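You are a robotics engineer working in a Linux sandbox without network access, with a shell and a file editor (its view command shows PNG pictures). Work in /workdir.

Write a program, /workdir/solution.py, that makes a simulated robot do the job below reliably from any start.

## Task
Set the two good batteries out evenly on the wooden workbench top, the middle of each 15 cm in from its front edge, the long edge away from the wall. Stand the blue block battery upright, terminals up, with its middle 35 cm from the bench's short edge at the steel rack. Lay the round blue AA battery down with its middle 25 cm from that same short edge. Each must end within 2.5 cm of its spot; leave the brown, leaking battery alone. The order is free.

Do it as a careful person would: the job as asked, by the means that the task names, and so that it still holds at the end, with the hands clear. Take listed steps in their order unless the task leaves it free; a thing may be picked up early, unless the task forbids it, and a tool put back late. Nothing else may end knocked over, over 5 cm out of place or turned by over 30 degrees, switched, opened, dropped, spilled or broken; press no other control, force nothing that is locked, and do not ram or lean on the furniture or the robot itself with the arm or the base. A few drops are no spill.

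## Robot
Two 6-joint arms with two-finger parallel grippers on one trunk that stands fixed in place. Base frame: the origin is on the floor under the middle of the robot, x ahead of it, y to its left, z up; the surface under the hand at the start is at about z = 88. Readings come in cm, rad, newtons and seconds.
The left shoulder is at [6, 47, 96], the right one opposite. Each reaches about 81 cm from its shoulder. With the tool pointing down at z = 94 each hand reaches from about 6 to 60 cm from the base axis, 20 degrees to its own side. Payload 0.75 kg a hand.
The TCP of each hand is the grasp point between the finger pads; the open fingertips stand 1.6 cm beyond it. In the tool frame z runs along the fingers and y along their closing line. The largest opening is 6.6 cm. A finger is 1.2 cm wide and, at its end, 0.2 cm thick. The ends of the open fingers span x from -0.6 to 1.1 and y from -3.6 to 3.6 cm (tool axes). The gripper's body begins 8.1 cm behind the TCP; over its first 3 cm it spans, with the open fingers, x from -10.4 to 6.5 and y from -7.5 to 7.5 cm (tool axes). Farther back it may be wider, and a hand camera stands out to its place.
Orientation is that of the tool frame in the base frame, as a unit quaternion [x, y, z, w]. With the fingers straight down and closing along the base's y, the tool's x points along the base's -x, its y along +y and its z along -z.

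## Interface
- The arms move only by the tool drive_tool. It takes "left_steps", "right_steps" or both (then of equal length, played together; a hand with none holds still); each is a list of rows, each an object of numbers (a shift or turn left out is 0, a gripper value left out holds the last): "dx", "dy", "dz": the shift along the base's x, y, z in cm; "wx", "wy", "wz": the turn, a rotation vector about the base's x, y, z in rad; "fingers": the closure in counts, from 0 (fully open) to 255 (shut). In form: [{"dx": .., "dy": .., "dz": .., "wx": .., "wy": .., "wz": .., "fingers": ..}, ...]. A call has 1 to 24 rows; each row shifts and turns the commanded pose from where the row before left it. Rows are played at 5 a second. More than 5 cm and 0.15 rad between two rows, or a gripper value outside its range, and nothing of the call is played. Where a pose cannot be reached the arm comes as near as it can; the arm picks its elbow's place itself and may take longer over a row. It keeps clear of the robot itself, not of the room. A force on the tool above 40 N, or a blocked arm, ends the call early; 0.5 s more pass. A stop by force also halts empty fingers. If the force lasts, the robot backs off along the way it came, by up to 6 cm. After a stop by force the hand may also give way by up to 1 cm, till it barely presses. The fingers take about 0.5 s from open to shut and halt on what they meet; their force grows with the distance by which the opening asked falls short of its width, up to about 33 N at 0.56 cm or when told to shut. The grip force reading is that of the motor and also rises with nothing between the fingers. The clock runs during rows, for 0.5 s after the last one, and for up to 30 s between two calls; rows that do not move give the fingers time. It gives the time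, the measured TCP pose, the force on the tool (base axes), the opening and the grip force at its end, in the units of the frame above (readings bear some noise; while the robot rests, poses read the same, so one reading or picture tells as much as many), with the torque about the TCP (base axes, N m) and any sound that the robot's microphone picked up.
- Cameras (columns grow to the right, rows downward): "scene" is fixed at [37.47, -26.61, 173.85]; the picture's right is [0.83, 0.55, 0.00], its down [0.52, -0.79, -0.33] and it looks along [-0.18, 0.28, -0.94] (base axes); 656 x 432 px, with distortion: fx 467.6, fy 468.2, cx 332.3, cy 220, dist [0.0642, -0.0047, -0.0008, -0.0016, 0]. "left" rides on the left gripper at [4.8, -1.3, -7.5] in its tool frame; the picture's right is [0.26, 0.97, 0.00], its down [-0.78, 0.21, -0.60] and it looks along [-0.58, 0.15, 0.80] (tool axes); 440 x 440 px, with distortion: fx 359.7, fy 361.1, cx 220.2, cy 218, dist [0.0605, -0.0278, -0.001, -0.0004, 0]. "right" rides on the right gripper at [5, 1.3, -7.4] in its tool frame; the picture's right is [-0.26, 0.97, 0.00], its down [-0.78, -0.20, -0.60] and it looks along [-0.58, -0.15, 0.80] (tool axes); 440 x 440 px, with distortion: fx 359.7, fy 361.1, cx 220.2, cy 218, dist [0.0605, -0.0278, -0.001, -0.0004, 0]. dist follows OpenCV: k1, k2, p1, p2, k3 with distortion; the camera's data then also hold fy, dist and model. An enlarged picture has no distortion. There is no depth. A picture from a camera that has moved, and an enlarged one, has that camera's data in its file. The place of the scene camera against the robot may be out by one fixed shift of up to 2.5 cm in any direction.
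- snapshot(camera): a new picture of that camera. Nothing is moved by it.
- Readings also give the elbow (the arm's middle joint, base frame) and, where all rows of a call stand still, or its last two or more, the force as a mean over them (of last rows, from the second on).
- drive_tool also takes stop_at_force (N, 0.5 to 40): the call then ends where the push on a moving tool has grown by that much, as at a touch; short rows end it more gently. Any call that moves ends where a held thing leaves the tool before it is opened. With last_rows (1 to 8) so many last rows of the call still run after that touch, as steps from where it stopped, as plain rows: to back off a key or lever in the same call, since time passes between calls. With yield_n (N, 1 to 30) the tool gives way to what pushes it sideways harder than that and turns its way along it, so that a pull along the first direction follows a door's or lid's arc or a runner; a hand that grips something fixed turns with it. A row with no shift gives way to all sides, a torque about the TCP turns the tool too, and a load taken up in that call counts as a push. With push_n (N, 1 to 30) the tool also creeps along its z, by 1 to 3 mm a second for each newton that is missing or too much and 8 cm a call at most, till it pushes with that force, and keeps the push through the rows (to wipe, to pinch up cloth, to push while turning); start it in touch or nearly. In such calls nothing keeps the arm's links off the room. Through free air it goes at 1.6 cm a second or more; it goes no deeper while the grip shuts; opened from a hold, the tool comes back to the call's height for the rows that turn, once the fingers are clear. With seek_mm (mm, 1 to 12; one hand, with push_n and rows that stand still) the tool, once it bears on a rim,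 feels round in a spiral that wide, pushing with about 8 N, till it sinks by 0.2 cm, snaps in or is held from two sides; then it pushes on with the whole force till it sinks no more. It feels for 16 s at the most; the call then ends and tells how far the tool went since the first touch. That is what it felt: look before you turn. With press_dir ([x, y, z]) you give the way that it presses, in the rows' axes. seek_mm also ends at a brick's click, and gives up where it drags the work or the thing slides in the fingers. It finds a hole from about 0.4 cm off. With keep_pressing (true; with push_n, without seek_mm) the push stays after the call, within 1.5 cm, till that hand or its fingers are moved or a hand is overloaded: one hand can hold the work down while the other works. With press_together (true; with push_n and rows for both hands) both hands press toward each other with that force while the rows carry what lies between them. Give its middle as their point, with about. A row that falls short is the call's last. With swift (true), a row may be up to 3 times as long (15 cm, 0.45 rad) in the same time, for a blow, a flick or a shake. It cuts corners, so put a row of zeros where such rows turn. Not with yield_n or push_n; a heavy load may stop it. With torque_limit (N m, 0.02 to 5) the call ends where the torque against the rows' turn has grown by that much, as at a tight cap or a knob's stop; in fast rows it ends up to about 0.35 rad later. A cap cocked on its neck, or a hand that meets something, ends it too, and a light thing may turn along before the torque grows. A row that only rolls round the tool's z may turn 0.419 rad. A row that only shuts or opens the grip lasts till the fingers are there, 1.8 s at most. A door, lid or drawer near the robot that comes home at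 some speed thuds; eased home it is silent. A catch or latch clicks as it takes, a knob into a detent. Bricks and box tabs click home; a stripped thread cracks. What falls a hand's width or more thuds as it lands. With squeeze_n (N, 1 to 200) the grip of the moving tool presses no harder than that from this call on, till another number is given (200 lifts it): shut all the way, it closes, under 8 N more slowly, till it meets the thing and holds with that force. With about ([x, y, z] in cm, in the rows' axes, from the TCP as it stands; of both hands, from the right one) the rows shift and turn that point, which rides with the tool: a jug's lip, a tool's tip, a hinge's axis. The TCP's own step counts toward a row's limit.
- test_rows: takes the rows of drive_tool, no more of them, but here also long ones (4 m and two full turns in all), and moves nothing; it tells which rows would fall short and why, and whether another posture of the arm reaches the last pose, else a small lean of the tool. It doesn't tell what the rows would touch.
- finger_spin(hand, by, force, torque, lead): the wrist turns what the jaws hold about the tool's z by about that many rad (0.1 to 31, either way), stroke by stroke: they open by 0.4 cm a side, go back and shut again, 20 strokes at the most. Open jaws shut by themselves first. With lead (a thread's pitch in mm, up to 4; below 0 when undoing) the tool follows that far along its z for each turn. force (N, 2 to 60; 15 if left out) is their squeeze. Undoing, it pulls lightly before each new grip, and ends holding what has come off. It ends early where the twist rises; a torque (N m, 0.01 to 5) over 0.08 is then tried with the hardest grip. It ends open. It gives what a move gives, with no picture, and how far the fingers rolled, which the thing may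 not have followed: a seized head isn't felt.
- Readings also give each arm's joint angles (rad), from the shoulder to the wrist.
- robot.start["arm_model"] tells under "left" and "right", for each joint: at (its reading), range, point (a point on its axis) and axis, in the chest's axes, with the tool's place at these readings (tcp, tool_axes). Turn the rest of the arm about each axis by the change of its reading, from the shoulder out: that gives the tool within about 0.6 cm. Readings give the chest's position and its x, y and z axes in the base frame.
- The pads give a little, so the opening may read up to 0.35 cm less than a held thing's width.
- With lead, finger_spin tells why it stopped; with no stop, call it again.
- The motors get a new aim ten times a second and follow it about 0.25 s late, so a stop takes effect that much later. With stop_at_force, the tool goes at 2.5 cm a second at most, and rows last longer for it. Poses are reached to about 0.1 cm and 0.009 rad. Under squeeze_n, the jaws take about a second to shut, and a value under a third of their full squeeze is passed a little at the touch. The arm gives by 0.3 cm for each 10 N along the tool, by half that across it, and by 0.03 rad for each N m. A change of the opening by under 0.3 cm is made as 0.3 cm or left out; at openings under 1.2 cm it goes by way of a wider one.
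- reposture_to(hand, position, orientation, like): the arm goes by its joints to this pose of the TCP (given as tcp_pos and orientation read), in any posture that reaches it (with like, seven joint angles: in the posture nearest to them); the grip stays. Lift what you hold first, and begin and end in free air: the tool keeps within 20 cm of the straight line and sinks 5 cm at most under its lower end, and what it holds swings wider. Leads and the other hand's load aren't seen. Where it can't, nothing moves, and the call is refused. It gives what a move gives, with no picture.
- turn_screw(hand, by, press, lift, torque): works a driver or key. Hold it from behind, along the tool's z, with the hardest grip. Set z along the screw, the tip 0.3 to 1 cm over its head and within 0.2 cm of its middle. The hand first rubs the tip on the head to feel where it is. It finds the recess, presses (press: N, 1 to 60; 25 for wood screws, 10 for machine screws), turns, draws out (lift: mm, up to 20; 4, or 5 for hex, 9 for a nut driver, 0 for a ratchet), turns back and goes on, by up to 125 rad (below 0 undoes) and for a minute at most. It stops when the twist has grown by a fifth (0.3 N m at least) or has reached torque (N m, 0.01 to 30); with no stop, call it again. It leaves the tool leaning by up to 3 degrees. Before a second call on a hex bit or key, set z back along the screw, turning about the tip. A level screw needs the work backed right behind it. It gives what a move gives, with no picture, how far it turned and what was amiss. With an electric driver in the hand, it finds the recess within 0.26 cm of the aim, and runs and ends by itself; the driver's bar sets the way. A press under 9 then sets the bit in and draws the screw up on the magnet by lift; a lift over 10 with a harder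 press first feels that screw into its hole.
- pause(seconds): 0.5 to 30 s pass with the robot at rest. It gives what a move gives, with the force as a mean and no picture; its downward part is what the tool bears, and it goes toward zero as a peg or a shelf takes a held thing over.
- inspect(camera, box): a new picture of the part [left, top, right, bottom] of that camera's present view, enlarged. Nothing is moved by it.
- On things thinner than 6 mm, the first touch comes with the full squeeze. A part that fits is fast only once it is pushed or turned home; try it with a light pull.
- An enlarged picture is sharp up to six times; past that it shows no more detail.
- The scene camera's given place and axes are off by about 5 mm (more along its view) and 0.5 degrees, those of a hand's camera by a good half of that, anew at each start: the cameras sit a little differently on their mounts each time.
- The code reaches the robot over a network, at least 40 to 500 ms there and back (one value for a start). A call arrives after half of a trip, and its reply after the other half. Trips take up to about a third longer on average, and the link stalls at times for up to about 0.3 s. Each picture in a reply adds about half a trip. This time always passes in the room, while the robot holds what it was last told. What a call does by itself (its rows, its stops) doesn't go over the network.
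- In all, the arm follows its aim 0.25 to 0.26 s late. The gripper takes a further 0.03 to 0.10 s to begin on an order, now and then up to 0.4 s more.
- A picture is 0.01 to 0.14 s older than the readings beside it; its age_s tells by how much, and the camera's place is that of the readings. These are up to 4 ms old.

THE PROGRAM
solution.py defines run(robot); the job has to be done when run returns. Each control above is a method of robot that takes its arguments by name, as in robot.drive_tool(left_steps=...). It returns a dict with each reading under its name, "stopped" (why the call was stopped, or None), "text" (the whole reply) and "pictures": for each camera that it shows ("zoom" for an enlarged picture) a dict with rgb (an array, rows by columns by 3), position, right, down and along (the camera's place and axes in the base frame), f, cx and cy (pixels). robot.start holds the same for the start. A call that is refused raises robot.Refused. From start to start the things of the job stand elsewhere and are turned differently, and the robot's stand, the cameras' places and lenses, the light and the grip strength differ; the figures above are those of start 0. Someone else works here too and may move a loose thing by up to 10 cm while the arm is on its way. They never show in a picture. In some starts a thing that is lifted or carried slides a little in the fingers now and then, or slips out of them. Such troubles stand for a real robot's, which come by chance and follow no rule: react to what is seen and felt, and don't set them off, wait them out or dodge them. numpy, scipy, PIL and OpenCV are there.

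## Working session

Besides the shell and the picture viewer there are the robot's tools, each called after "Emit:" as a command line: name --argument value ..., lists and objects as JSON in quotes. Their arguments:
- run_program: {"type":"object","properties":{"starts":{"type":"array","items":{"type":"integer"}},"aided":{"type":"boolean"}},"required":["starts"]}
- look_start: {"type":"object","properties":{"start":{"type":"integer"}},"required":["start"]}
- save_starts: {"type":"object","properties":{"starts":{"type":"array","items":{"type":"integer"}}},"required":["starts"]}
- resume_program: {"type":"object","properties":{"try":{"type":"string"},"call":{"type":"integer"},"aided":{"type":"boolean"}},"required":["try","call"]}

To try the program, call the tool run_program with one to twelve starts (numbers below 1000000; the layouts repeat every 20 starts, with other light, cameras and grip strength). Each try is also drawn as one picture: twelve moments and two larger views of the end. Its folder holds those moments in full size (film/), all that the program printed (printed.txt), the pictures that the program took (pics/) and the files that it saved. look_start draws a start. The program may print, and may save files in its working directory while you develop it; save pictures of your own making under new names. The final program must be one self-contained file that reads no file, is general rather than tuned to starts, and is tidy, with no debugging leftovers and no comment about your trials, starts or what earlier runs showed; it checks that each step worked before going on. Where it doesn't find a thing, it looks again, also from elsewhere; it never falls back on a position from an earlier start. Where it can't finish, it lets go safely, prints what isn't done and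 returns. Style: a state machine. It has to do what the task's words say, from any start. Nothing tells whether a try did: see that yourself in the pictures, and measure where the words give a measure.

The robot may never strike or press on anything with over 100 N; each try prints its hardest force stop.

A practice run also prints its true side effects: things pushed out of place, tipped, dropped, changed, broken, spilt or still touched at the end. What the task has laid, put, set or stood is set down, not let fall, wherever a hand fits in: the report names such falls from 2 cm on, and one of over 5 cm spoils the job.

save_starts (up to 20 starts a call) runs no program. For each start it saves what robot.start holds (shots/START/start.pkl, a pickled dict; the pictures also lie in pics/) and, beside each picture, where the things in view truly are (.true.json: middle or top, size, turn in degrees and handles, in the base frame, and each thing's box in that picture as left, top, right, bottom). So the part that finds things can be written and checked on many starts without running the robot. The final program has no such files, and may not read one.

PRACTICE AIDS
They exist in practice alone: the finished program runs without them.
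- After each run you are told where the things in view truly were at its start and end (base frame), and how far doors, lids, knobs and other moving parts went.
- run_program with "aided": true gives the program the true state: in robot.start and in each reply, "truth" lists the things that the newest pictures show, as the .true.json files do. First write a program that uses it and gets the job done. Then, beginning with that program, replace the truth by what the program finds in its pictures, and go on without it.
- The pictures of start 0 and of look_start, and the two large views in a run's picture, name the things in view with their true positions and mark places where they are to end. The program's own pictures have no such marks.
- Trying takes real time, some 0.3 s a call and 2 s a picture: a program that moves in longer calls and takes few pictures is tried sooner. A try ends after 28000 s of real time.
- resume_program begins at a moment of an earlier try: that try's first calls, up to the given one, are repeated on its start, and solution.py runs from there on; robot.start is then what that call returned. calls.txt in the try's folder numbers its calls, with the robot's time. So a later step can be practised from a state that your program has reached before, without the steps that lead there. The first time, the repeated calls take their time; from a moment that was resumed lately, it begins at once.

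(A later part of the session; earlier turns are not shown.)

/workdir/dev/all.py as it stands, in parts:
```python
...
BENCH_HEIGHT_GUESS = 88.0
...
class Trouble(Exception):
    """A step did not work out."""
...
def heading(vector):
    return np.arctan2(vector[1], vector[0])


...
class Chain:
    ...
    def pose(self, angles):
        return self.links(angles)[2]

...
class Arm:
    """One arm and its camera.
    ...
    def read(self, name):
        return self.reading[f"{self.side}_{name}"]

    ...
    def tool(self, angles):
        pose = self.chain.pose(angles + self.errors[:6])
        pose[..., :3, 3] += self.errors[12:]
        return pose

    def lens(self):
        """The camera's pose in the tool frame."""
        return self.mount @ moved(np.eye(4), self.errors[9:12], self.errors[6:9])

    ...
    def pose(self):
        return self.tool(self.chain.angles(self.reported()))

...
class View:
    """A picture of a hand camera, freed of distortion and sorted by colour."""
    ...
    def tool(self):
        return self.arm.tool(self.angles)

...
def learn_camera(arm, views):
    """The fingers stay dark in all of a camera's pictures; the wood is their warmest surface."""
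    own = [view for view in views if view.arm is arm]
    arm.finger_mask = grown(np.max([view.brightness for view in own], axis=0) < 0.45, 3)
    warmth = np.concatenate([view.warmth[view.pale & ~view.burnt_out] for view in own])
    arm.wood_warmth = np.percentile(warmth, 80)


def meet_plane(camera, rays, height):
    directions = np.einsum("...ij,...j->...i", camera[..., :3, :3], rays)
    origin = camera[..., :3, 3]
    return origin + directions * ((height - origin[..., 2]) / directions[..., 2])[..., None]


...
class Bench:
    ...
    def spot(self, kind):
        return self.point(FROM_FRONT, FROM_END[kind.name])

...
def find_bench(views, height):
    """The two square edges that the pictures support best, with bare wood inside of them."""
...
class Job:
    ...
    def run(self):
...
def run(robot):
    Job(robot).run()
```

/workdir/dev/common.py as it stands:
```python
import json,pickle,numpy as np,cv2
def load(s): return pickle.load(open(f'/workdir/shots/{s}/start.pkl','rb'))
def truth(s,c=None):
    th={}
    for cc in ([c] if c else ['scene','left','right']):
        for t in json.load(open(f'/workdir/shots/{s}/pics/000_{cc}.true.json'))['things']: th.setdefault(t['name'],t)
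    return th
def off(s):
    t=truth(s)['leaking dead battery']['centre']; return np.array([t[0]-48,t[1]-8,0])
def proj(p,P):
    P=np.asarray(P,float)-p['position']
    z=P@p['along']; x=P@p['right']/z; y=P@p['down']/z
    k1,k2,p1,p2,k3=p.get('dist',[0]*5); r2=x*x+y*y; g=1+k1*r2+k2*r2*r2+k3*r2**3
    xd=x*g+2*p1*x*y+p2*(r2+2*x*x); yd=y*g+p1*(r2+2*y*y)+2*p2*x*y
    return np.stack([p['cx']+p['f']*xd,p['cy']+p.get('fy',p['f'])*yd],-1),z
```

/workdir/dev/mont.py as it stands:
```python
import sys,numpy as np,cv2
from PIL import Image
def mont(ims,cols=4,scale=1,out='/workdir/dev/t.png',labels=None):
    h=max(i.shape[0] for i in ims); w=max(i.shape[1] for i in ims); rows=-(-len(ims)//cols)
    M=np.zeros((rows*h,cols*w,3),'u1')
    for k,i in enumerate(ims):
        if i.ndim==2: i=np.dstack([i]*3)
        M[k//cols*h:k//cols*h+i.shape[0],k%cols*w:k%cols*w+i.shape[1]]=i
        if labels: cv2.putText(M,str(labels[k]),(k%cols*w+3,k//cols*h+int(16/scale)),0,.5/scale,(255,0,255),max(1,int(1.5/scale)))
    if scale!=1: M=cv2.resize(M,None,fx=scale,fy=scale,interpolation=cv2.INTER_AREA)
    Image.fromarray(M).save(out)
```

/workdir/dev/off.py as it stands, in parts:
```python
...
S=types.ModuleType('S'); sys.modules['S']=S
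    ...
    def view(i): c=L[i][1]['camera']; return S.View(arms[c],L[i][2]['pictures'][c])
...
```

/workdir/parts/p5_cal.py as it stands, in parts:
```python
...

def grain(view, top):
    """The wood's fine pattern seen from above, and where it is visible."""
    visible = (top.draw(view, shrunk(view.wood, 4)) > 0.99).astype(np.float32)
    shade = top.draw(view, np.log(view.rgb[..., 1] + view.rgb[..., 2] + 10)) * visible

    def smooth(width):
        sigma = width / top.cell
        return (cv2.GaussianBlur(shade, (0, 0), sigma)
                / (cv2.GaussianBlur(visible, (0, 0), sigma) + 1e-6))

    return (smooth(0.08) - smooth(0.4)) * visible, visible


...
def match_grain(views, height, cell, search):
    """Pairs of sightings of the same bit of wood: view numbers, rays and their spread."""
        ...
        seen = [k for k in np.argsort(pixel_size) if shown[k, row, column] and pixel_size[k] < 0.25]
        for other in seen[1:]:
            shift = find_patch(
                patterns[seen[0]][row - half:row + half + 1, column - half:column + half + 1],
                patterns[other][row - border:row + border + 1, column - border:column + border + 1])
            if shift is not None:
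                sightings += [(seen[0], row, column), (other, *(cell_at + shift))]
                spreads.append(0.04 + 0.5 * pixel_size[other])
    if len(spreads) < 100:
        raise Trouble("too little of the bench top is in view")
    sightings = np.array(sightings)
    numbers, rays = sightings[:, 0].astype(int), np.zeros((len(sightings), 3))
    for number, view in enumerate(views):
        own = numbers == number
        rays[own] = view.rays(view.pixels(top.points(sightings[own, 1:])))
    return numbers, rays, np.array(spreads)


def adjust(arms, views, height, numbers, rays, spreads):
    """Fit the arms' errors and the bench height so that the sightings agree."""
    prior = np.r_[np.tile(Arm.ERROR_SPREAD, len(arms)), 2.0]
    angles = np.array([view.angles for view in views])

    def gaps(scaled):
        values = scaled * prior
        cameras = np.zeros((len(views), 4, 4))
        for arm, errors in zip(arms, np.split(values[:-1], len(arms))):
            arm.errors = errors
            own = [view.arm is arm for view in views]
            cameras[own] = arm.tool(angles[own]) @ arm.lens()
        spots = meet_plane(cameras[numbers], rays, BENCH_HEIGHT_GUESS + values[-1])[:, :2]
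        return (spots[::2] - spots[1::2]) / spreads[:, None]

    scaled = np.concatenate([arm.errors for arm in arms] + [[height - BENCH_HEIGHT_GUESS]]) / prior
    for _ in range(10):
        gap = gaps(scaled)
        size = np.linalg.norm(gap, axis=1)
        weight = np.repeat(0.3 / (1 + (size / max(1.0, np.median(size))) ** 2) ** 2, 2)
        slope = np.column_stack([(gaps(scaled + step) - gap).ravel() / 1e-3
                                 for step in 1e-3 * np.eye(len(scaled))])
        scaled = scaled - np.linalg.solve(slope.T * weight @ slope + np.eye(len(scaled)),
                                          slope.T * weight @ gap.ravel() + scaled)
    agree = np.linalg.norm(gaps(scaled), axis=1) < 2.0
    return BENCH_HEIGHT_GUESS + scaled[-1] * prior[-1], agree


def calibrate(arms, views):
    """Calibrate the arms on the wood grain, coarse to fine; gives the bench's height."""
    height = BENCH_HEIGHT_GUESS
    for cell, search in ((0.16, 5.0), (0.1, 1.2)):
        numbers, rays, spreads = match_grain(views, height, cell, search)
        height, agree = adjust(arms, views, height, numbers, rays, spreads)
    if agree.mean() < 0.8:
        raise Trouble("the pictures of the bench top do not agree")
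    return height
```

```bash
cd /workdir && cp parts/p5_cal.py dev/p5_cal_old.py && python - <<'E'
p='parts/p5_cal.py'; s=open(p).read()
old=s[s.index('def adjust('):]
print(old)
new='''def adjust(arms, views, height, numbers, rays, spreads):
    """Fit the arms' errors and the bench height so that the sightings agree.

    Pairs within each arm and pairs across the arms are judged as separate groups,
    so that the few that tie the arms together are never outvoted as false matches.
    Gives the height and, for each group, which of its pairs agree.
    """
    prior = np.r_[np.tile(Arm.ERROR_SPREAD, len(arms)), 2.0]
    angles = np.array([view.angles for view in views])
    sides = np.array([arms.index(view.arm) for view in views])[numbers]
    groups = [sides[::2] + sides[1::2] == total for total in range(3)]
    if min(group.sum() for group in groups) < 15:
        raise Trouble("the pictures share too little of the bench top")

    def gaps(scaled):
        values = scaled * prior
        cameras = np.zeros((len(views), 4, 4))
        for arm, errors in zip(arms, np.split(values[:-1], len(arms))):
            arm.errors = errors
            own = [view.arm is arm for view in views]
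            cameras[own] = arm.tool(angles[own]) @ arm.lens()
        spots = meet_plane(cameras[numbers], rays, BENCH_HEIGHT_GUESS + values[-1])[:, :2]
        return (spots[::2] - spots[1::2]) / spreads[:, None]

    scaled = np.concatenate([arm.errors for arm in arms] + [[height - BENCH_HEIGHT_GUESS]]) / prior
    for _ in range(10):
        gap = gaps(scaled)
        size = np.linalg.norm(gap, axis=1)
        usual = sum(group * max(1.0, np.median(size[group])) for group in groups)
        weight = np.repeat(0.3 / (1 + (size / usual) ** 2) ** 2, 2)
        slope = np.column_stack([(gaps(scaled + step) - gap).ravel() / 1e-3
                                 for step in 1e-3 * np.eye(len(scaled))])
        scaled = scaled - np.linalg.solve(slope.T * weight @ slope + np.eye(len(scaled)),
                                          slope.T * weight @ gap.ravel() + scaled)
    agree = np.linalg.norm(gaps(scaled), axis=1) < 2.0
    return BENCH_HEIGHT_GUESS + scaled[-1] * prior[-1], [agree[group] for group in groups]


def calibrate(arms, views):
    """Calibrate the arms on the wood grain, coarse to fine; gives the bench's height."""
    height = BENCH_HEIGHT_GUESS
    for cell, search in ((0.16, 5.0), (0.1, 1.2)):
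        numbers, rays, spreads = match_grain(views, height, cell, search)
        height, agreement = adjust(arms, views, height, numbers, rays, spreads)
    if min(agree.mean() for agree in agreement) < 0.7:
        raise Trouble("the pictures of the bench top do not agree")
    return height
'''
tail=old[old.index('    return height\n')+len('    return height\n'):]
print(repr(tail))
open(p,'w').write(s.replace(old,new+tail))
E
cd dev && cat > t23.py <<'E'
import os
os.environ['OMP_NUM_THREADS']='1'; os.environ['OPENBLAS_NUM_THREADS']='1'
from off import *
import json,cv2
from PIL import Image
cv2.setNumThreads(1)
def load(run):
    d=f'/workdir/runs/{run}'; s=int(run.split('start')[-1])
    start=pickle.load(open(f'/workdir/shots/{s}/start.pkl','rb'))
    arms={h:S.Arm(types.SimpleNamespace(start=start),h) for h in('right','left')}
    views=[]
    for f in [f for f in sorted(glob.glob(d+'/pics/*.json')) if '/000_' not in f][:19]:
        p=json.load(open(f)); p['rgb']=np.array(Image.open(f[:-4]+'png').convert('RGB'))
        views.append(S.View(arms[f[:-5].split('_')[-1]],p))
    arms=list(arms.values())
    for a in arms: S.learn_camera(a,views)
    return s,arms,views
def one(run):
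    try:
        s,arms,views=load(run); h=88.0; t=run.ljust(15)
        for cell,search in ((0.16,5.0),(0.1,1.2)):
            n,r,sp=S.match_grain(views,h,cell,search)
            h,ag=S.adjust(arms,views,h,n,r,sp)
            t+=' | '+' '.join(f'{a.sum():3d}/{len(a):3d}' for a in ag)
        b=S.find_bench(views,h); o=off(s)
        e=np.r_[(b.spot(S.AA)-o-[37.2,-9.3,0])[:2],(b.spot(S.BLOCK)-o-[37.2,0.7,0])[:2]]
        return t+f' | h {h:.2f} sw {np.degrees([a.errors[0] for a in arms])} spots {e} ang {np.degrees(S.heading(b.pose[:3,0])):.2f}'
    except Exception as ex: return f'{run} FAIL {ex!r}'
if __name__=='__main__':
    from multiprocessing import Pool
    runs=sorted(os.path.basename(d) for pat in sys.argv[1:] for d in glob.glob(f'/workdir/runs/{pat}*'))
    with Pool(2) as p:
        for t in p.imap(one,runs): print(t,flush=True)
E
time python t23.py 018 017 012
```

```text
def adjust(arms, views, height, numbers, rays, spreads):
    """Fit the arms' errors and the bench height so that the sightings agree."""
    prior = np.r_[np.tile(Arm.ERROR_SPREAD, len(arms)), 2.0]
    angles = np.array([view.angles for view in views])

    def gaps(scaled):
        values = scaled * prior
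        cameras = np.zeros((len(views), 4, 4))
        for arm, errors in zip(arms, np.split(values[:-1], len(arms))):
            arm.errors = errors
            own = [view.arm is arm for view in views]
            cameras[own] = arm.tool(angles[own]) @ arm.lens()
        spots = meet_plane(cameras[numbers], rays, BENCH_HEIGHT_GUESS + values[-1])[:, :2]
        return (spots[::2] - spots[1::2]) / spreads[:, None]

    scaled = np.concatenate([arm.errors for arm in arms] + [[height - BENCH_HEIGHT_GUESS]]) / prior
    for _ in range(10):
        gap = gaps(scaled)
        size = np.linalg.norm(gap, axis=1)
        weight = np.repeat(0.3 / (1 + (size / max(1.0, np.median(size))) ** 2) ** 2, 2)
        slope = np.column_stack([(gaps(scaled + step) - gap).ravel() / 1e-3
                                 for step in 1e-3 * np.eye(len(scaled))])
        scaled = scaled - np.linalg.solve(slope.T * weight @ slope + np.eye(len(scaled)),
                                          slope.T * weight @ gap.ravel() + scaled)
    agree = np.linalg.norm(gaps(scaled), axis=1) < 2.0
    return BENCH_HEIGHT_GUESS + scaled[-1] * prior[-1], agree


def calibrate(arms, views):
    """Calibrate the arms on the wood grain, coarse to fine; gives the bench's height."""
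    height = BENCH_HEIGHT_GUESS
    for cell, search in ((0.16, 5.0), (0.1, 1.2)):
        numbers, rays, spreads = match_grain(views, height, cell, search)
        height, agree = adjust(arms, views, height, numbers, rays, spreads)
    if agree.mean() < 0.8:
        raise Trouble("the pictures of the bench top do not agree")
    return height




'\n\n\n'
012_start1020   | 450/451 247/255 279/284 | 436/436 263/263 301/303 | h 87.88 sw [1.03 1.02] spots [-0.25 -0.01 -0.3  -0.01] ang 0.30
012_start1021   | 387/388 219/231 288/289 | 359/359 269/272 305/306 | h 88.03 sw [0.61 1.33] spots [0.2  0.24 0.09 0.24] ang 0.60
012_start1022   | 414/440 274/278 286/290 | 469/470 278/278 303/304 | h 87.87 sw [ 0.47 -0.64] spots [0.  0.1 0.  0.1] ang 0.00
012_start1023   | 354/373  95/108 286/288 | 423/425 260/260 301/302 | h 87.92 sw [1.71 0.74] spots [-0.43  0.09 -0.51  0.09] ang 0.45
012_start1024   | 370/373 211/225 264/278 | 395/398 275/275 296/297 | h 88.03 sw [-0.49 -1.58] spots [ 0.05 -0.29  0.21 -0.29] ang -0.90
012_start1025   | 373/400 144/189 292/295 | 437/440 249/249 308/310 | h 88.24 sw [0.28 0.36] spots [-0.75 -0.37 -0.59 -0.37] ang -0.90
012_start1026   | 452/460 231/237 291/291 | 480/481 266/266 290/291 | h 88.19 sw [ 0.87 -0.21] spots [ 0.53 -0.1   0.58 -0.1 ] ang -0.30
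012_start1027   | 383/388 213/227 296/297 | 410/411 252/252 308/308 | h 87.92 sw [-0.05 -0.94] spots [-0.2  0.2 -0.2  0.2] ang 0.00
012_start1028   | 313/328 205/219 272/275 | 326/327 285/285 283/283 | h 88.01 sw [ 0.12 -0.13] spots [ 0.71 -0.79  0.9  -0.79] ang -1.05
012_start1029   | 300/328  65/ 90 286/294 | 358/358 280/280 309/312 | h 88.03 sw [ 2.33 -0.57] spots [0.22 0.1  0.17 0.1 ] ang 0.30
012_start1030   | 457/465 135/147 254/262 | 473/473 276/276 314/316 | h 88.01 sw [-0.02  2.54] spots [ 0.25 -0.    0.2  -0.  ] ang 0.30
012_start1031   | 316/340 164/177 288/289 | 370/376 230/231 306/306 | h 88.12 sw [ 1.29 -0.11] spots [-0.2 -0.1 -0.2 -0.1] ang 0.00
017_start2004   | 380/384 220/238 259/266 | 408/411 265/269 293/293 | h 88.07 sw [-0.59 -1.53] spots [ 0.15 -0.29  0.31 -0.29] ang -0.90
017_start2005   | 319/340 202/216 293/294 | 404/406 245/245 317/317 | h 88.21 sw [0.33 0.36] spots [-0.82 -0.48 -0.69 -0.48] ang -0.75
017_start2006   | 426/438 219/226 280/284 | 467/470 266/267 298/298 | h 88.14 sw [ 0.9  -0.26] spots [ 0.43 -0.1   0.48 -0.1 ] ang -0.30
017_start2010   | 454/468 155/169 264/271 | 479/480 286/286 318/318 | h 87.98 sw [0.15 2.5 ] spots [0.15 0.1  0.1  0.1 ] ang 0.30
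017_start2014   | 377/385 236/246 293/295 | 363/363 259/259 311/312 | h 88.16 sw [-0.42 -0.03] spots [0.1 0.  0.1 0. ] ang 0.00
017_start2015   | 420/444 113/123 286/291 | 453/455 270/270 303/303 | h 87.90 sw [-0.33 -1.2 ] spots [-0.01  0.01  0.07  0.01] ang -0.45
017_start54200  | 408/417 216/236 307/311 | 419/420 262/262 314/314 | h 87.93 sw [1.07 0.97] spots [-0.28 -0.   -0.3  -0.  ] ang 0.15
017_start54212  | 463/471 280/286 287/289 | 473/473 280/281 299/300 | h 87.95 sw [-0.67  0.25] spots [-0.2  -0.29 -0.09 -0.29] ang -0.60
018_start1028   | 310/328 203/214 277/278 | 327/328 286/286 284/284 | h 88.01 sw [ 0.06 -0.09] spots [ 0.71 -0.89  0.9  -0.89] ang -1.05
018_start2005   | 323/343 198/216 291/294 | 405/407 244/244 311/311 | h 88.14 sw [0.28 0.37] spots [-0.72 -0.48 -0.59 -0.48] ang -0.75
018_start7000   | 370/377 199/220 275/277 | 405/406 251/251 302/304 | h 87.97 sw [1.04 1.03] spots [-0.25 -0.01 -0.3  -0.01] ang 0.30
018_start7001   | 395/396 236/250 272/274 | 357/357 262/265 299/301 | h 88.16 sw [0.57 1.38] spots [0.2  0.34 0.09 0.34] ang 0.60
018_start7002   | 422/433 259/263 272/274 | 462/462 264/264 301/302 | h 87.87 sw [ 0.41 -0.62] spots [0. 0. 0. 0.] ang 0.00
018_start7003   | 369/391  77/ 93 290/291 | 438/438 267/267 313/313 | h 88.00 sw [1.69 0.75] spots [-0.35  0.09 -0.4   0.09] ang 0.30
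018_start7004   | 365/387 197/216 270/276 | 403/407 260/269 293/296 | h 88.04 sw [-0.52 -1.58] spots [ 0.05 -0.29  0.21 -0.29] ang -0.90
018_start7005   | 342/362 168/197 294/296 | 421/423 239/239 321/322 | h 88.22 sw [0.31 0.37] spots [-0.75 -0.47 -0.59 -0.47] ang -0.90
018_start7006   | 422/431 241/247 276/277 | 459/462 258/259 291/291 | h 88.07 sw [ 0.87 -0.17] spots [ 0.49 -0.2   0.57 -0.2 ] ang -0.45
018_start7007   | 355/362 234/239 277/277 | 391/391 245/245 292/292 | h 87.80 sw [ 0.05 -0.97] spots [-0.3  0.2 -0.3  0.2] ang 0.00
018_start7008   | 295/308 190/201 213/214 | 305/306 269/269 224/225 | h 88.01 sw [ 0.16 -0.23] spots [ 0.61 -0.89  0.8  -0.89] ang -1.05
018_start7009   | 282/306 113/135 279/280 | 358/358 278/278 304/304 | h 87.95 sw [ 2.35 -0.61] spots [ 0.21 -0.    0.19 -0.  ] ang 0.15
real	0m40.771s
user	1m16.926s
sys	0m2.286s
```

```bash
cd /workdir && python - <<'E'
p='parts/p5_cal.py'; s=open(p).read()
s=s.replace('''    groups = [sides[::2] + sides[1::2] == total for total in range(3)]
    if min(group.sum() for group in groups) < 15:
''','''    groups = [sides[::2] + sides[1::2] == total for total in range(2 * len(arms) - 1)]
    if min(group.sum() for group in groups) < FEWEST_PAIRS:
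''')
s=s.replace('''    if len(spreads) < 100:
''','''    if len(spreads) < FEWEST_PAIRS:
''')
s=s.replace('''def grain(view, top):''','''FEWEST_PAIRS = 30


def grain(view, top):''')
a=s.index('def calibrate('); b=s.index('    if min(agree.mean()')
s=s[:a]+'''def calibrate(arms, views):
    """Calibrate each arm on the wood grain, then both, coarse to fine; gives the bench's height."""
    height = BENCH_HEIGHT_GUESS
    stages = [([arm], 0.16, 5.0) for arm in arms] + [(arms, 0.16, 6.0), (arms, 0.1, 1.2)]
    for chosen, cell, search in stages:
        own = [view for view in views if view.arm in chosen]
        height, agreement = adjust(chosen, own, height, *match_grain(own, height, cell, search))
'''+s[b:]
open(p,'w').write(s)
E
cat parts/p5_cal.py | sed -n 1,12p; tail -30 parts/p5_cal.py
cd dev && cat > t24.py <<'E'
from t23 import *
def one2(arg):
    run,seed=arg
    try:
        s,arms,views=load(run); t=run.ljust(15); log=[]
        rng=np.random.default_rng(seed); inj={}
        h0=S.calibrate(arms,views); e0=[a.errors.copy() for a in arms]; b0=S.find_bench(views,h0)
        if seed:
            for a,e in zip(arms,e0):
                new=rng.normal(size=6)*np.radians([1.3,1,1,3,3,3])
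                for v in views:
                    if v.arm is a: v.angles=v.angles+e[:6]-new
                inj[a.side]=new
                a.errors=np.zeros(15)
        else:
            for a in arms: a.errors=np.zeros(15)
        adj=S.adjust
        def spy(*a):
            h,ag=adj(*a); log.append(' '.join(f'{x.sum()}/{len(x)}' for x in ag)); return h,ag
        S.adjust=spy; t0=time.time()
        try: h=S.calibrate(arms,views)
        except S.Trouble as ex: return f'{t} TROUBLE {ex} {log} inj {np.degrees(list(inj.values())).ravel()}'
        finally: S.adjust=adj
        dt=time.time()-t0
        b=S.find_bench(views,h)
        return t+' | '.join(log)+f' | h {h:.2f} sw {np.degrees([a.errors[0] for a in arms])} dspot {(b.spot(S.BLOCK)-b0.spot(S.BLOCK))[:2]} {dt:.1f}s'
    except Exception as ex: return f'{run} FAIL {ex!r}'
if __name__=='__main__':
    from multiprocessing import Pool
    runs=sorted(os.path.basename(d) for pat in sys.argv[2:] for d in glob.glob(f'/workdir/runs/{pat}*'))
    k=int(sys.argv[1])
    with Pool(2) as p:
        for t in p.imap(one2,[(r,k and k*1000+i) for i,r in enumerate(runs)]): print(t,flush=True)
E
time python t24.py 0 018 009 ; python t24.py 1 018 012 017
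```

```text
# --------------------------------------------------------------- calibration

FEWEST_PAIRS = 30


def grain(view, top):
    """The wood's fine pattern seen from above, and where it is visible."""
    visible = (top.draw(view, shrunk(view.wood, 4)) > 0.99).astype(np.float32)
    shade = top.draw(view, np.log(view.rgb[..., 1] + view.rgb[..., 2] + 10)) * visible

    def smooth(width):
        sigma = width / top.cell
        spots = meet_plane(cameras[numbers], rays, BENCH_HEIGHT_GUESS + values[-1])[:, :2]
        return (spots[::2] - spots[1::2]) / spreads[:, None]

    scaled = np.concatenate([arm.errors for arm in arms] + [[height - BENCH_HEIGHT_GUESS]]) / prior
    for _ in range(10):
        gap = gaps(scaled)
        size = np.linalg.norm(gap, axis=1)
        usual = sum(group * max(1.0, np.median(size[group])) for group in groups)
        weight = np.repeat(0.3 / (1 + (size / usual) ** 2) ** 2, 2)
        slope = np.column_stack([(gaps(scaled + step) - gap).ravel() / 1e-3
                                 for step in 1e-3 * np.eye(len(scaled))])
        scaled = scaled - np.linalg.solve(slope.T * weight @ slope + np.eye(len(scaled)),
                                          slope.T * weight @ gap.ravel() + scaled)
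    agree = np.linalg.norm(gaps(scaled), axis=1) < 2.0
    return BENCH_HEIGHT_GUESS + scaled[-1] * prior[-1], [agree[group] for group in groups]


def calibrate(arms, views):
    """Calibrate each arm on the wood grain, then both, coarse to fine; gives the bench's height."""
    height = BENCH_HEIGHT_GUESS
    stages = [([arm], 0.16, 5.0) for arm in arms] + [(arms, 0.16, 6.0), (arms, 0.1, 1.2)]
    for chosen, cell, search in stages:
        own = [view for view in views if view.arm in chosen]
        height, agreement = adjust(chosen, own, height, *match_grain(own, height, cell, search))
    if min(agree.mean() for agree in agreement) < 0.7:
        raise Trouble("the pictures of the bench top do not agree")
    return height



009_start1     432/433 | 363/365 | 365/366 267/276 273/273 | 367/367 269/274 306/306 | h 87.99 sw [0.57 1.37] dspot [0. 0.] 1.5s
009_start14    378/390 | 386/388 | 355/366 271/271 316/316 | 366/366 278/278 330/331 | h 88.09 sw [-0.4  -0.05] dspot [0. 0.] 1.5s
009_start15    489/499 | 345/348 | 479/480 253/254 267/267 | 487/488 263/263 279/279 | h 87.85 sw [-0.36 -1.15] dspot [0. 0.] 1.5s
009_start16    379/382 | 345/347 | 428/434 266/267 296/296 | 415/415 265/265 283/285 | h 88.11 sw [-1.06 -0.99] dspot [0. 0.] 1.5s
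009_start17    438/442 | 369/371 | 417/418 248/249 314/314 | 426/427 250/250 319/319 | h 88.02 sw [-0.14 -0.02] dspot [0. 0.] 1.5s
009_start18    385/389 | 352/353 | 405/406 248/249 276/276 | 404/404 247/248 285/285 | h 87.98 sw [-0.32  0.19] dspot [0. 0.] 1.4s
009_start19    433/436 | 347/353 | 429/429 251/251 290/290 | 428/429 266/266 308/309 | h 88.01 sw [ 0.42 -0.38] dspot [0. 0.] 1.5s
009_start4     371/389 | 349/355 | 383/389 233/242 311/314 | 400/404 265/276 304/306 | h 88.03 sw [-0.52 -1.56] dspot [0. 0.] 1.5s
009_start8     263/277 | 261/263 | 280/285 210/210 202/202 | 285/286 209/209 210/210 | h 87.94 sw [ 0.07 -0.12] dspot [0. 0.] 1.4s
009_start9     337/358 | 349/358 | 344/350 242/247 290/291 | 362/362 289/289 305/306 | h 87.98 sw [ 2.29 -0.52] dspot [0. 0.] 1.7s
018_start1028  345/363 | 353/355 | 321/322 283/283 275/276 | 327/327 289/289 281/281 | h 88.01 sw [ 0.05 -0.09] dspot [0. 0.] 1.4s
018_start2005  350/370 | 366/369 | 397/408 244/244 306/306 | 403/405 244/244 311/312 | h 88.15 sw [0.28 0.37] dspot [0. 0.] 1.5s
018_start7000  396/403 | 352/355 | 406/410 243/243 291/292 | 404/406 251/251 300/302 | h 87.97 sw [1.03 1.03] dspot [0. 0.] 1.5s
018_start7001  420/421 | 345/350 | 359/360 259/268 265/268 | 358/358 262/265 299/301 | h 88.16 sw [0.57 1.38] dspot [0. 0.] 1.5s
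018_start7002  446/458 | 355/356 | 462/462 257/259 288/288 | 461/461 265/265 300/301 | h 87.87 sw [ 0.42 -0.62] dspot [0. 0.] 1.5s
018_start7003  398/419 | 366/369 | 429/434 255/257 306/306 | 437/437 264/264 312/312 | h 88.00 sw [1.69 0.74] dspot [0. 0.] 1.5s
018_start7004  397/419 | 345/350 | 407/410 235/244 307/311 | 403/407 259/268 294/295 | h 88.04 sw [-0.53 -1.57] dspot [0. 0.] 1.5s
018_start7005  376/394 | 362/365 | 415/421 242/242 317/318 | 419/421 237/237 323/324 | h 88.22 sw [0.32 0.38] dspot [0. 0.] 1.6s
018_start7006  439/449 | 346/346 | 448/449 244/244 282/283 | 459/463 257/258 288/288 | h 88.07 sw [ 0.87 -0.17] dspot [0. 0.] 1.4s
018_start7007  383/389 | 359/359 | 387/387 235/236 305/305 | 393/393 245/245 298/298 | h 87.81 sw [ 0.05 -0.98] dspot [0. 0.] 1.4s
018_start7008  325/339 | 276/282 | 303/305 265/265 218/218 | 306/307 268/268 225/225 | h 88.01 sw [ 0.16 -0.23] dspot [0. 0.] 1.4s
018_start7009  311/336 | 360/364 | 338/345 237/239 299/299 | 357/357 280/280 306/306 | h 87.97 sw [ 2.34 -0.6 ] dspot [0. 0.] 1.5s
012_start1020  400/443 | 316/330 | 430/431 267/269 291/293 | 435/435 262/262 303/305 | h 87.87 sw [-0.4   0.28] dspot [0. 0.] 1.5s
012_start1021  267/315 | 351/363 | 374/378 262/264 287/290 | 359/359 268/271 306/307 | h 88.03 sw [1.22 0.12] dspot [0. 0.] 1.4s
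012_start1022  481/496 | 417/428 | 446/448 272/272 292/293 | 469/469 276/276 310/311 | h 87.90 sw [0.13 1.25] dspot [0. 0.] 1.6s
012_start1023  367/406 | 369/374 | 371/382 274/278 300/300 | 423/425 263/263 303/305 | h 87.90 sw [-1.3   1.93] dspot [0. 0.] 1.5s
012_start1024  367/380 | 342/355 | 388/391 270/270 285/286 | 396/400 276/276 297/298 | h 88.07 sw [ 0.   -0.02] dspot [0. 0.] 1.5s
012_start1025  481/487 | 338/346 | 446/447 248/250 300/302 | 435/438 245/245 309/311 | h 88.23 sw [-0.9  -0.66] dspot [0. 0.] 1.5s
012_start1026  434/466 | 335/348 | 487/491 233/238 296/296 | 478/479 266/266 293/293 | h 88.19 sw [ 1.52 -0.56] dspot [0. 0.] 1.5s
012_start1027  423/431 | 341/352 | 379/384 228/228 322/322 | 410/411 252/252 308/309 | h 87.90 sw [-1.37 -1.67] dspot [0. 0.] 1.5s
012_start1028  294/355 | 342/348 | 313/315 285/285 276/277 | 325/325 287/287 284/284 | h 88.07 sw [-0.54 -0.56] dspot [0. 0.] 1.3s
012_start1029  368/376 | 331/340 | 347/349 273/273 290/294 | 357/358 279/279 311/313 | h 88.03 sw [0.95 1.  ] dspot [0. 0.] 1.4s
012_start1030  422/442 | 327/351 | 417/422 268/272 314/316 | 473/473 277/277 310/312 | h 87.99 sw [-2.17  0.62] dspot [0. 0.] 1.5s
012_start1031  325/340 | 355/364 | 357/369 223/227 308/308 | 374/379 230/230 303/303 | h 88.13 sw [-0.83 -0.58] dspot [0.  0.1] 1.4s
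017_start2004  350/379 | 185/225 | 403/406 238/241 301/304 | 411/414 269/269 301/301 | h 88.17 sw [-0.57 -2.04] dspot [0. 0.] 1.4s
017_start2005  368/398 | 359/380 | 387/398 237/239 311/311 | 404/406 245/245 317/317 | h 88.24 sw [0.89 0.41] dspot [0. 0.] 1.5s
017_start2006  471/477 | 372/376 | 466/469 260/265 289/289 | 464/467 266/266 300/300 | h 88.17 sw [-0.75  1.94] dspot [0. 0.] 1.6s
017_start2010  493/514 | 386/389 | 429/430 285/289 303/303 | 475/476 287/287 319/320 | h 87.96 sw [-1.72  0.79] dspot [0. 0.] 1.5s
017_start2014  373/382 | 372/377 | 336/347 249/249 315/315 | 359/361 260/260 309/310 | h 88.19 sw [-1.38 -0.92] dspot [0. 0.] 1.5s
017_start2015  434/445 | 347/353 | 465/465 240/243 301/301 | 457/459 271/271 303/303 | h 87.89 sw [ 1.41 -1.42] dspot [0. 0.] 1.6s
017_start54200 441/451 | 413/416 | 411/414 242/242 305/306 | 424/424 262/262 312/312 | h 87.96 sw [ 1.1  -0.77] dspot [-0. -0.] 1.5s
017_start54212 450/480 | 385/387 | 468/475 286/287 291/292 | 473/473 280/281 298/299 | h 87.94 sw [-1.05  0.32] dspot [0. 0.] 1.5s
018_start1028  338/359 | 306/321 | 322/325 263/271 251/253 | 325/326 286/286 281/281 | h 87.97 sw [1.76 2.33] dspot [0. 0.] 1.5s
018_start2005  300/324 | 390/394 | 383/394 213/215 311/311 | 402/405 244/244 312/312 | h 88.10 sw [ 1.73 -1.06] dspot [0. 0.] 1.6s
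018_start7000  448/454 | 360/361 | 400/400 246/247 292/292 | 404/406 251/251 300/302 | h 87.98 sw [ 0.02 -0.86] dspot [0. 0.] 1.5s
018_start7001  390/410 | 320/331 | 378/380 200/211 285/289 | 359/359 264/267 300/302 | h 88.15 sw [ 2.06 -1.95] dspot [0.1 0. ] 1.5s
018_start7002  350/391 | 358/366 | 447/452 261/264 295/295 | 461/461 264/264 300/301 | h 87.88 sw [-0.58 -0.27] dspot [0. 0.] 1.5s
018_start7003  426/441 | 380/391 | 385/404 249/253 316/316 | 435/435 263/263 314/314 | h 87.97 sw [-2.39 -0.91] dspot [0. 0.] 1.6s
018_start7004  392/404 | 388/390 | 389/395 238/247 308/312 | 403/407 259/269 294/296 | h 88.07 sw [-1.24 -1.39] dspot [0. 0.] 1.5s
018_start7005  405/409 | 357/370 | 416/422 236/237 318/318 | 420/422 239/239 321/322 | h 88.22 sw [0.4  1.71] dspot [0. 0.] 1.6s
018_start7006  299/360 | 254/298 | 454/459 221/227 271/271 | 460/464 257/258 288/288 | h 88.10 sw [0.28 3.49] dspot [-0.1  0. ] 1.5s
018_start7007  373/384 | 362/362 | 381/382 242/242 295/295 | 393/393 245/245 299/299 | h 87.82 sw [-0.98 -0.24] dspot [0. 0.] 1.5s
018_start7008  147/213 | 284/290 | 279/288 277/279 202/204 | 308/309 269/269 225/225 | h 88.01 sw [-2.63  1.2 ] dspot [0. 0.] 1.3s
018_start7009  345/354 | 411/412 | 335/338 283/283 292/292 | 358/358 281/281 306/306 | h 87.97 sw [-0.96  0.48] dspot [0. 0.] 1.4s
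real	1m3.712s
user	1m59.273s
sys	0m2.953s
```

```bash
cd /workdir/dev && for k in 2 3 4 5; do python t24.py $k 018 012 017; done > /tmp/stress.txt; wc -l /tmp/stress.txt; grep -v "dspot \[ \?-\?0\.[01 ]* \+-\?0\.[01 ]*\]" /tmp/stress.txt; python final.py; cp ../solution.py final_v3.py; md5sum ../solution.py; diff final_v2.py final_v3.py
```

```text
128 /tmp/stress.txt
012_start1027  374/379 | 388/391 | 408/410 255/263 298/298 | 410/411 251/251 307/307 | h 87.90 sw [0.2  1.46] dspot [-0.09 -0.09] 1.4s
018_start7006  292/322 | 330/334 | 449/453 251/253 284/284 | 459/463 258/259 287/287 | h 88.06 sw [-0.29 -0.73] dspot [-0.09 -0.  ] 1.4s
018_start7006  282/308 | 365/368 | 438/446 255/256 276/277 | 460/464 258/259 288/288 | h 88.04 sw [-0.43  0.42] dspot [-0.09 -0.  ] 1.4s
unused ['_', '__init__', 'approach', 'carry', 'check', 'choose', 'find', 'lift', 'plan', 'recover', 'survey']
undefined ['entries']
1450 lines
a97f7aa917454251f99b8d32633fd3b4  ../solution.py
408a409,411
> FEWEST_PAIRS = 30
> 
> 
459c462
<     if len(spreads) < 100:
---
>     if len(spreads) < FEWEST_PAIRS:
470c473,478
<     """Fit the arms' errors and the bench height so that the sightings agree."""
---
>     """Fit the arms' errors and the bench height so that the sightings agree.
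> 
>     Pairs within each arm and pairs across the arms are judged as separate groups,
>     so that the few that tie the arms together are never outvoted as false matches.
>     Gives the height and, for each group, which of its pairs agree.
>     """
472a481,484
>     sides = np.array([arms.index(view.arm) for view in views])[numbers]
>     groups = [sides[::2] + sides[1::2] == total for total in range(2 * len(arms) - 1)]
>     if min(group.sum() for group in groups) < FEWEST_PAIRS:
>         raise Trouble("the pictures share too little of the bench top")
488c500,501
<         weight = np.repeat(0.3 / (1 + (size / max(1.0, np.median(size))) ** 2) ** 2, 2)
---
>         usual = sum(group * max(1.0, np.median(size[group])) for group in groups)
>         weight = np.repeat(0.3 / (1 + (size / usual) ** 2) ** 2, 2)
494c507
<     return BENCH_HEIGHT_GUESS + scaled[-1] * prior[-1], agree
---
>     return BENCH_HEIGHT_GUESS + scaled[-1] * prior[-1], [agree[group] for group in groups]
498c511
<     """Calibrate the arms on the wood grain, coarse to fine; gives the bench's height."""
---
>     """Calibrate each arm on the wood grain, then both, coarse to fine; gives the bench's height."""
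500,503c513,517
<     for cell, search in ((0.16, 5.0), (0.1, 1.2)):
<         numbers, rays, spreads = match_grain(views, height, cell, search)
<         height, agree = adjust(arms, views, height, numbers, rays, spreads)
<     if agree.mean() < 0.8:
---
>     stages = [([arm], 0.16, 5.0) for arm in arms] + [(arms, 0.16, 6.0), (arms, 0.1, 1.2)]
>     for chosen, cell, search in stages:
>         own = [view for view in views if view.arm in chosen]
>         height, agreement = adjust(chosen, own, height, *match_grain(own, height, cell, search))
>     if min(agree.mean() for agree in agreement) < 0.7:
```

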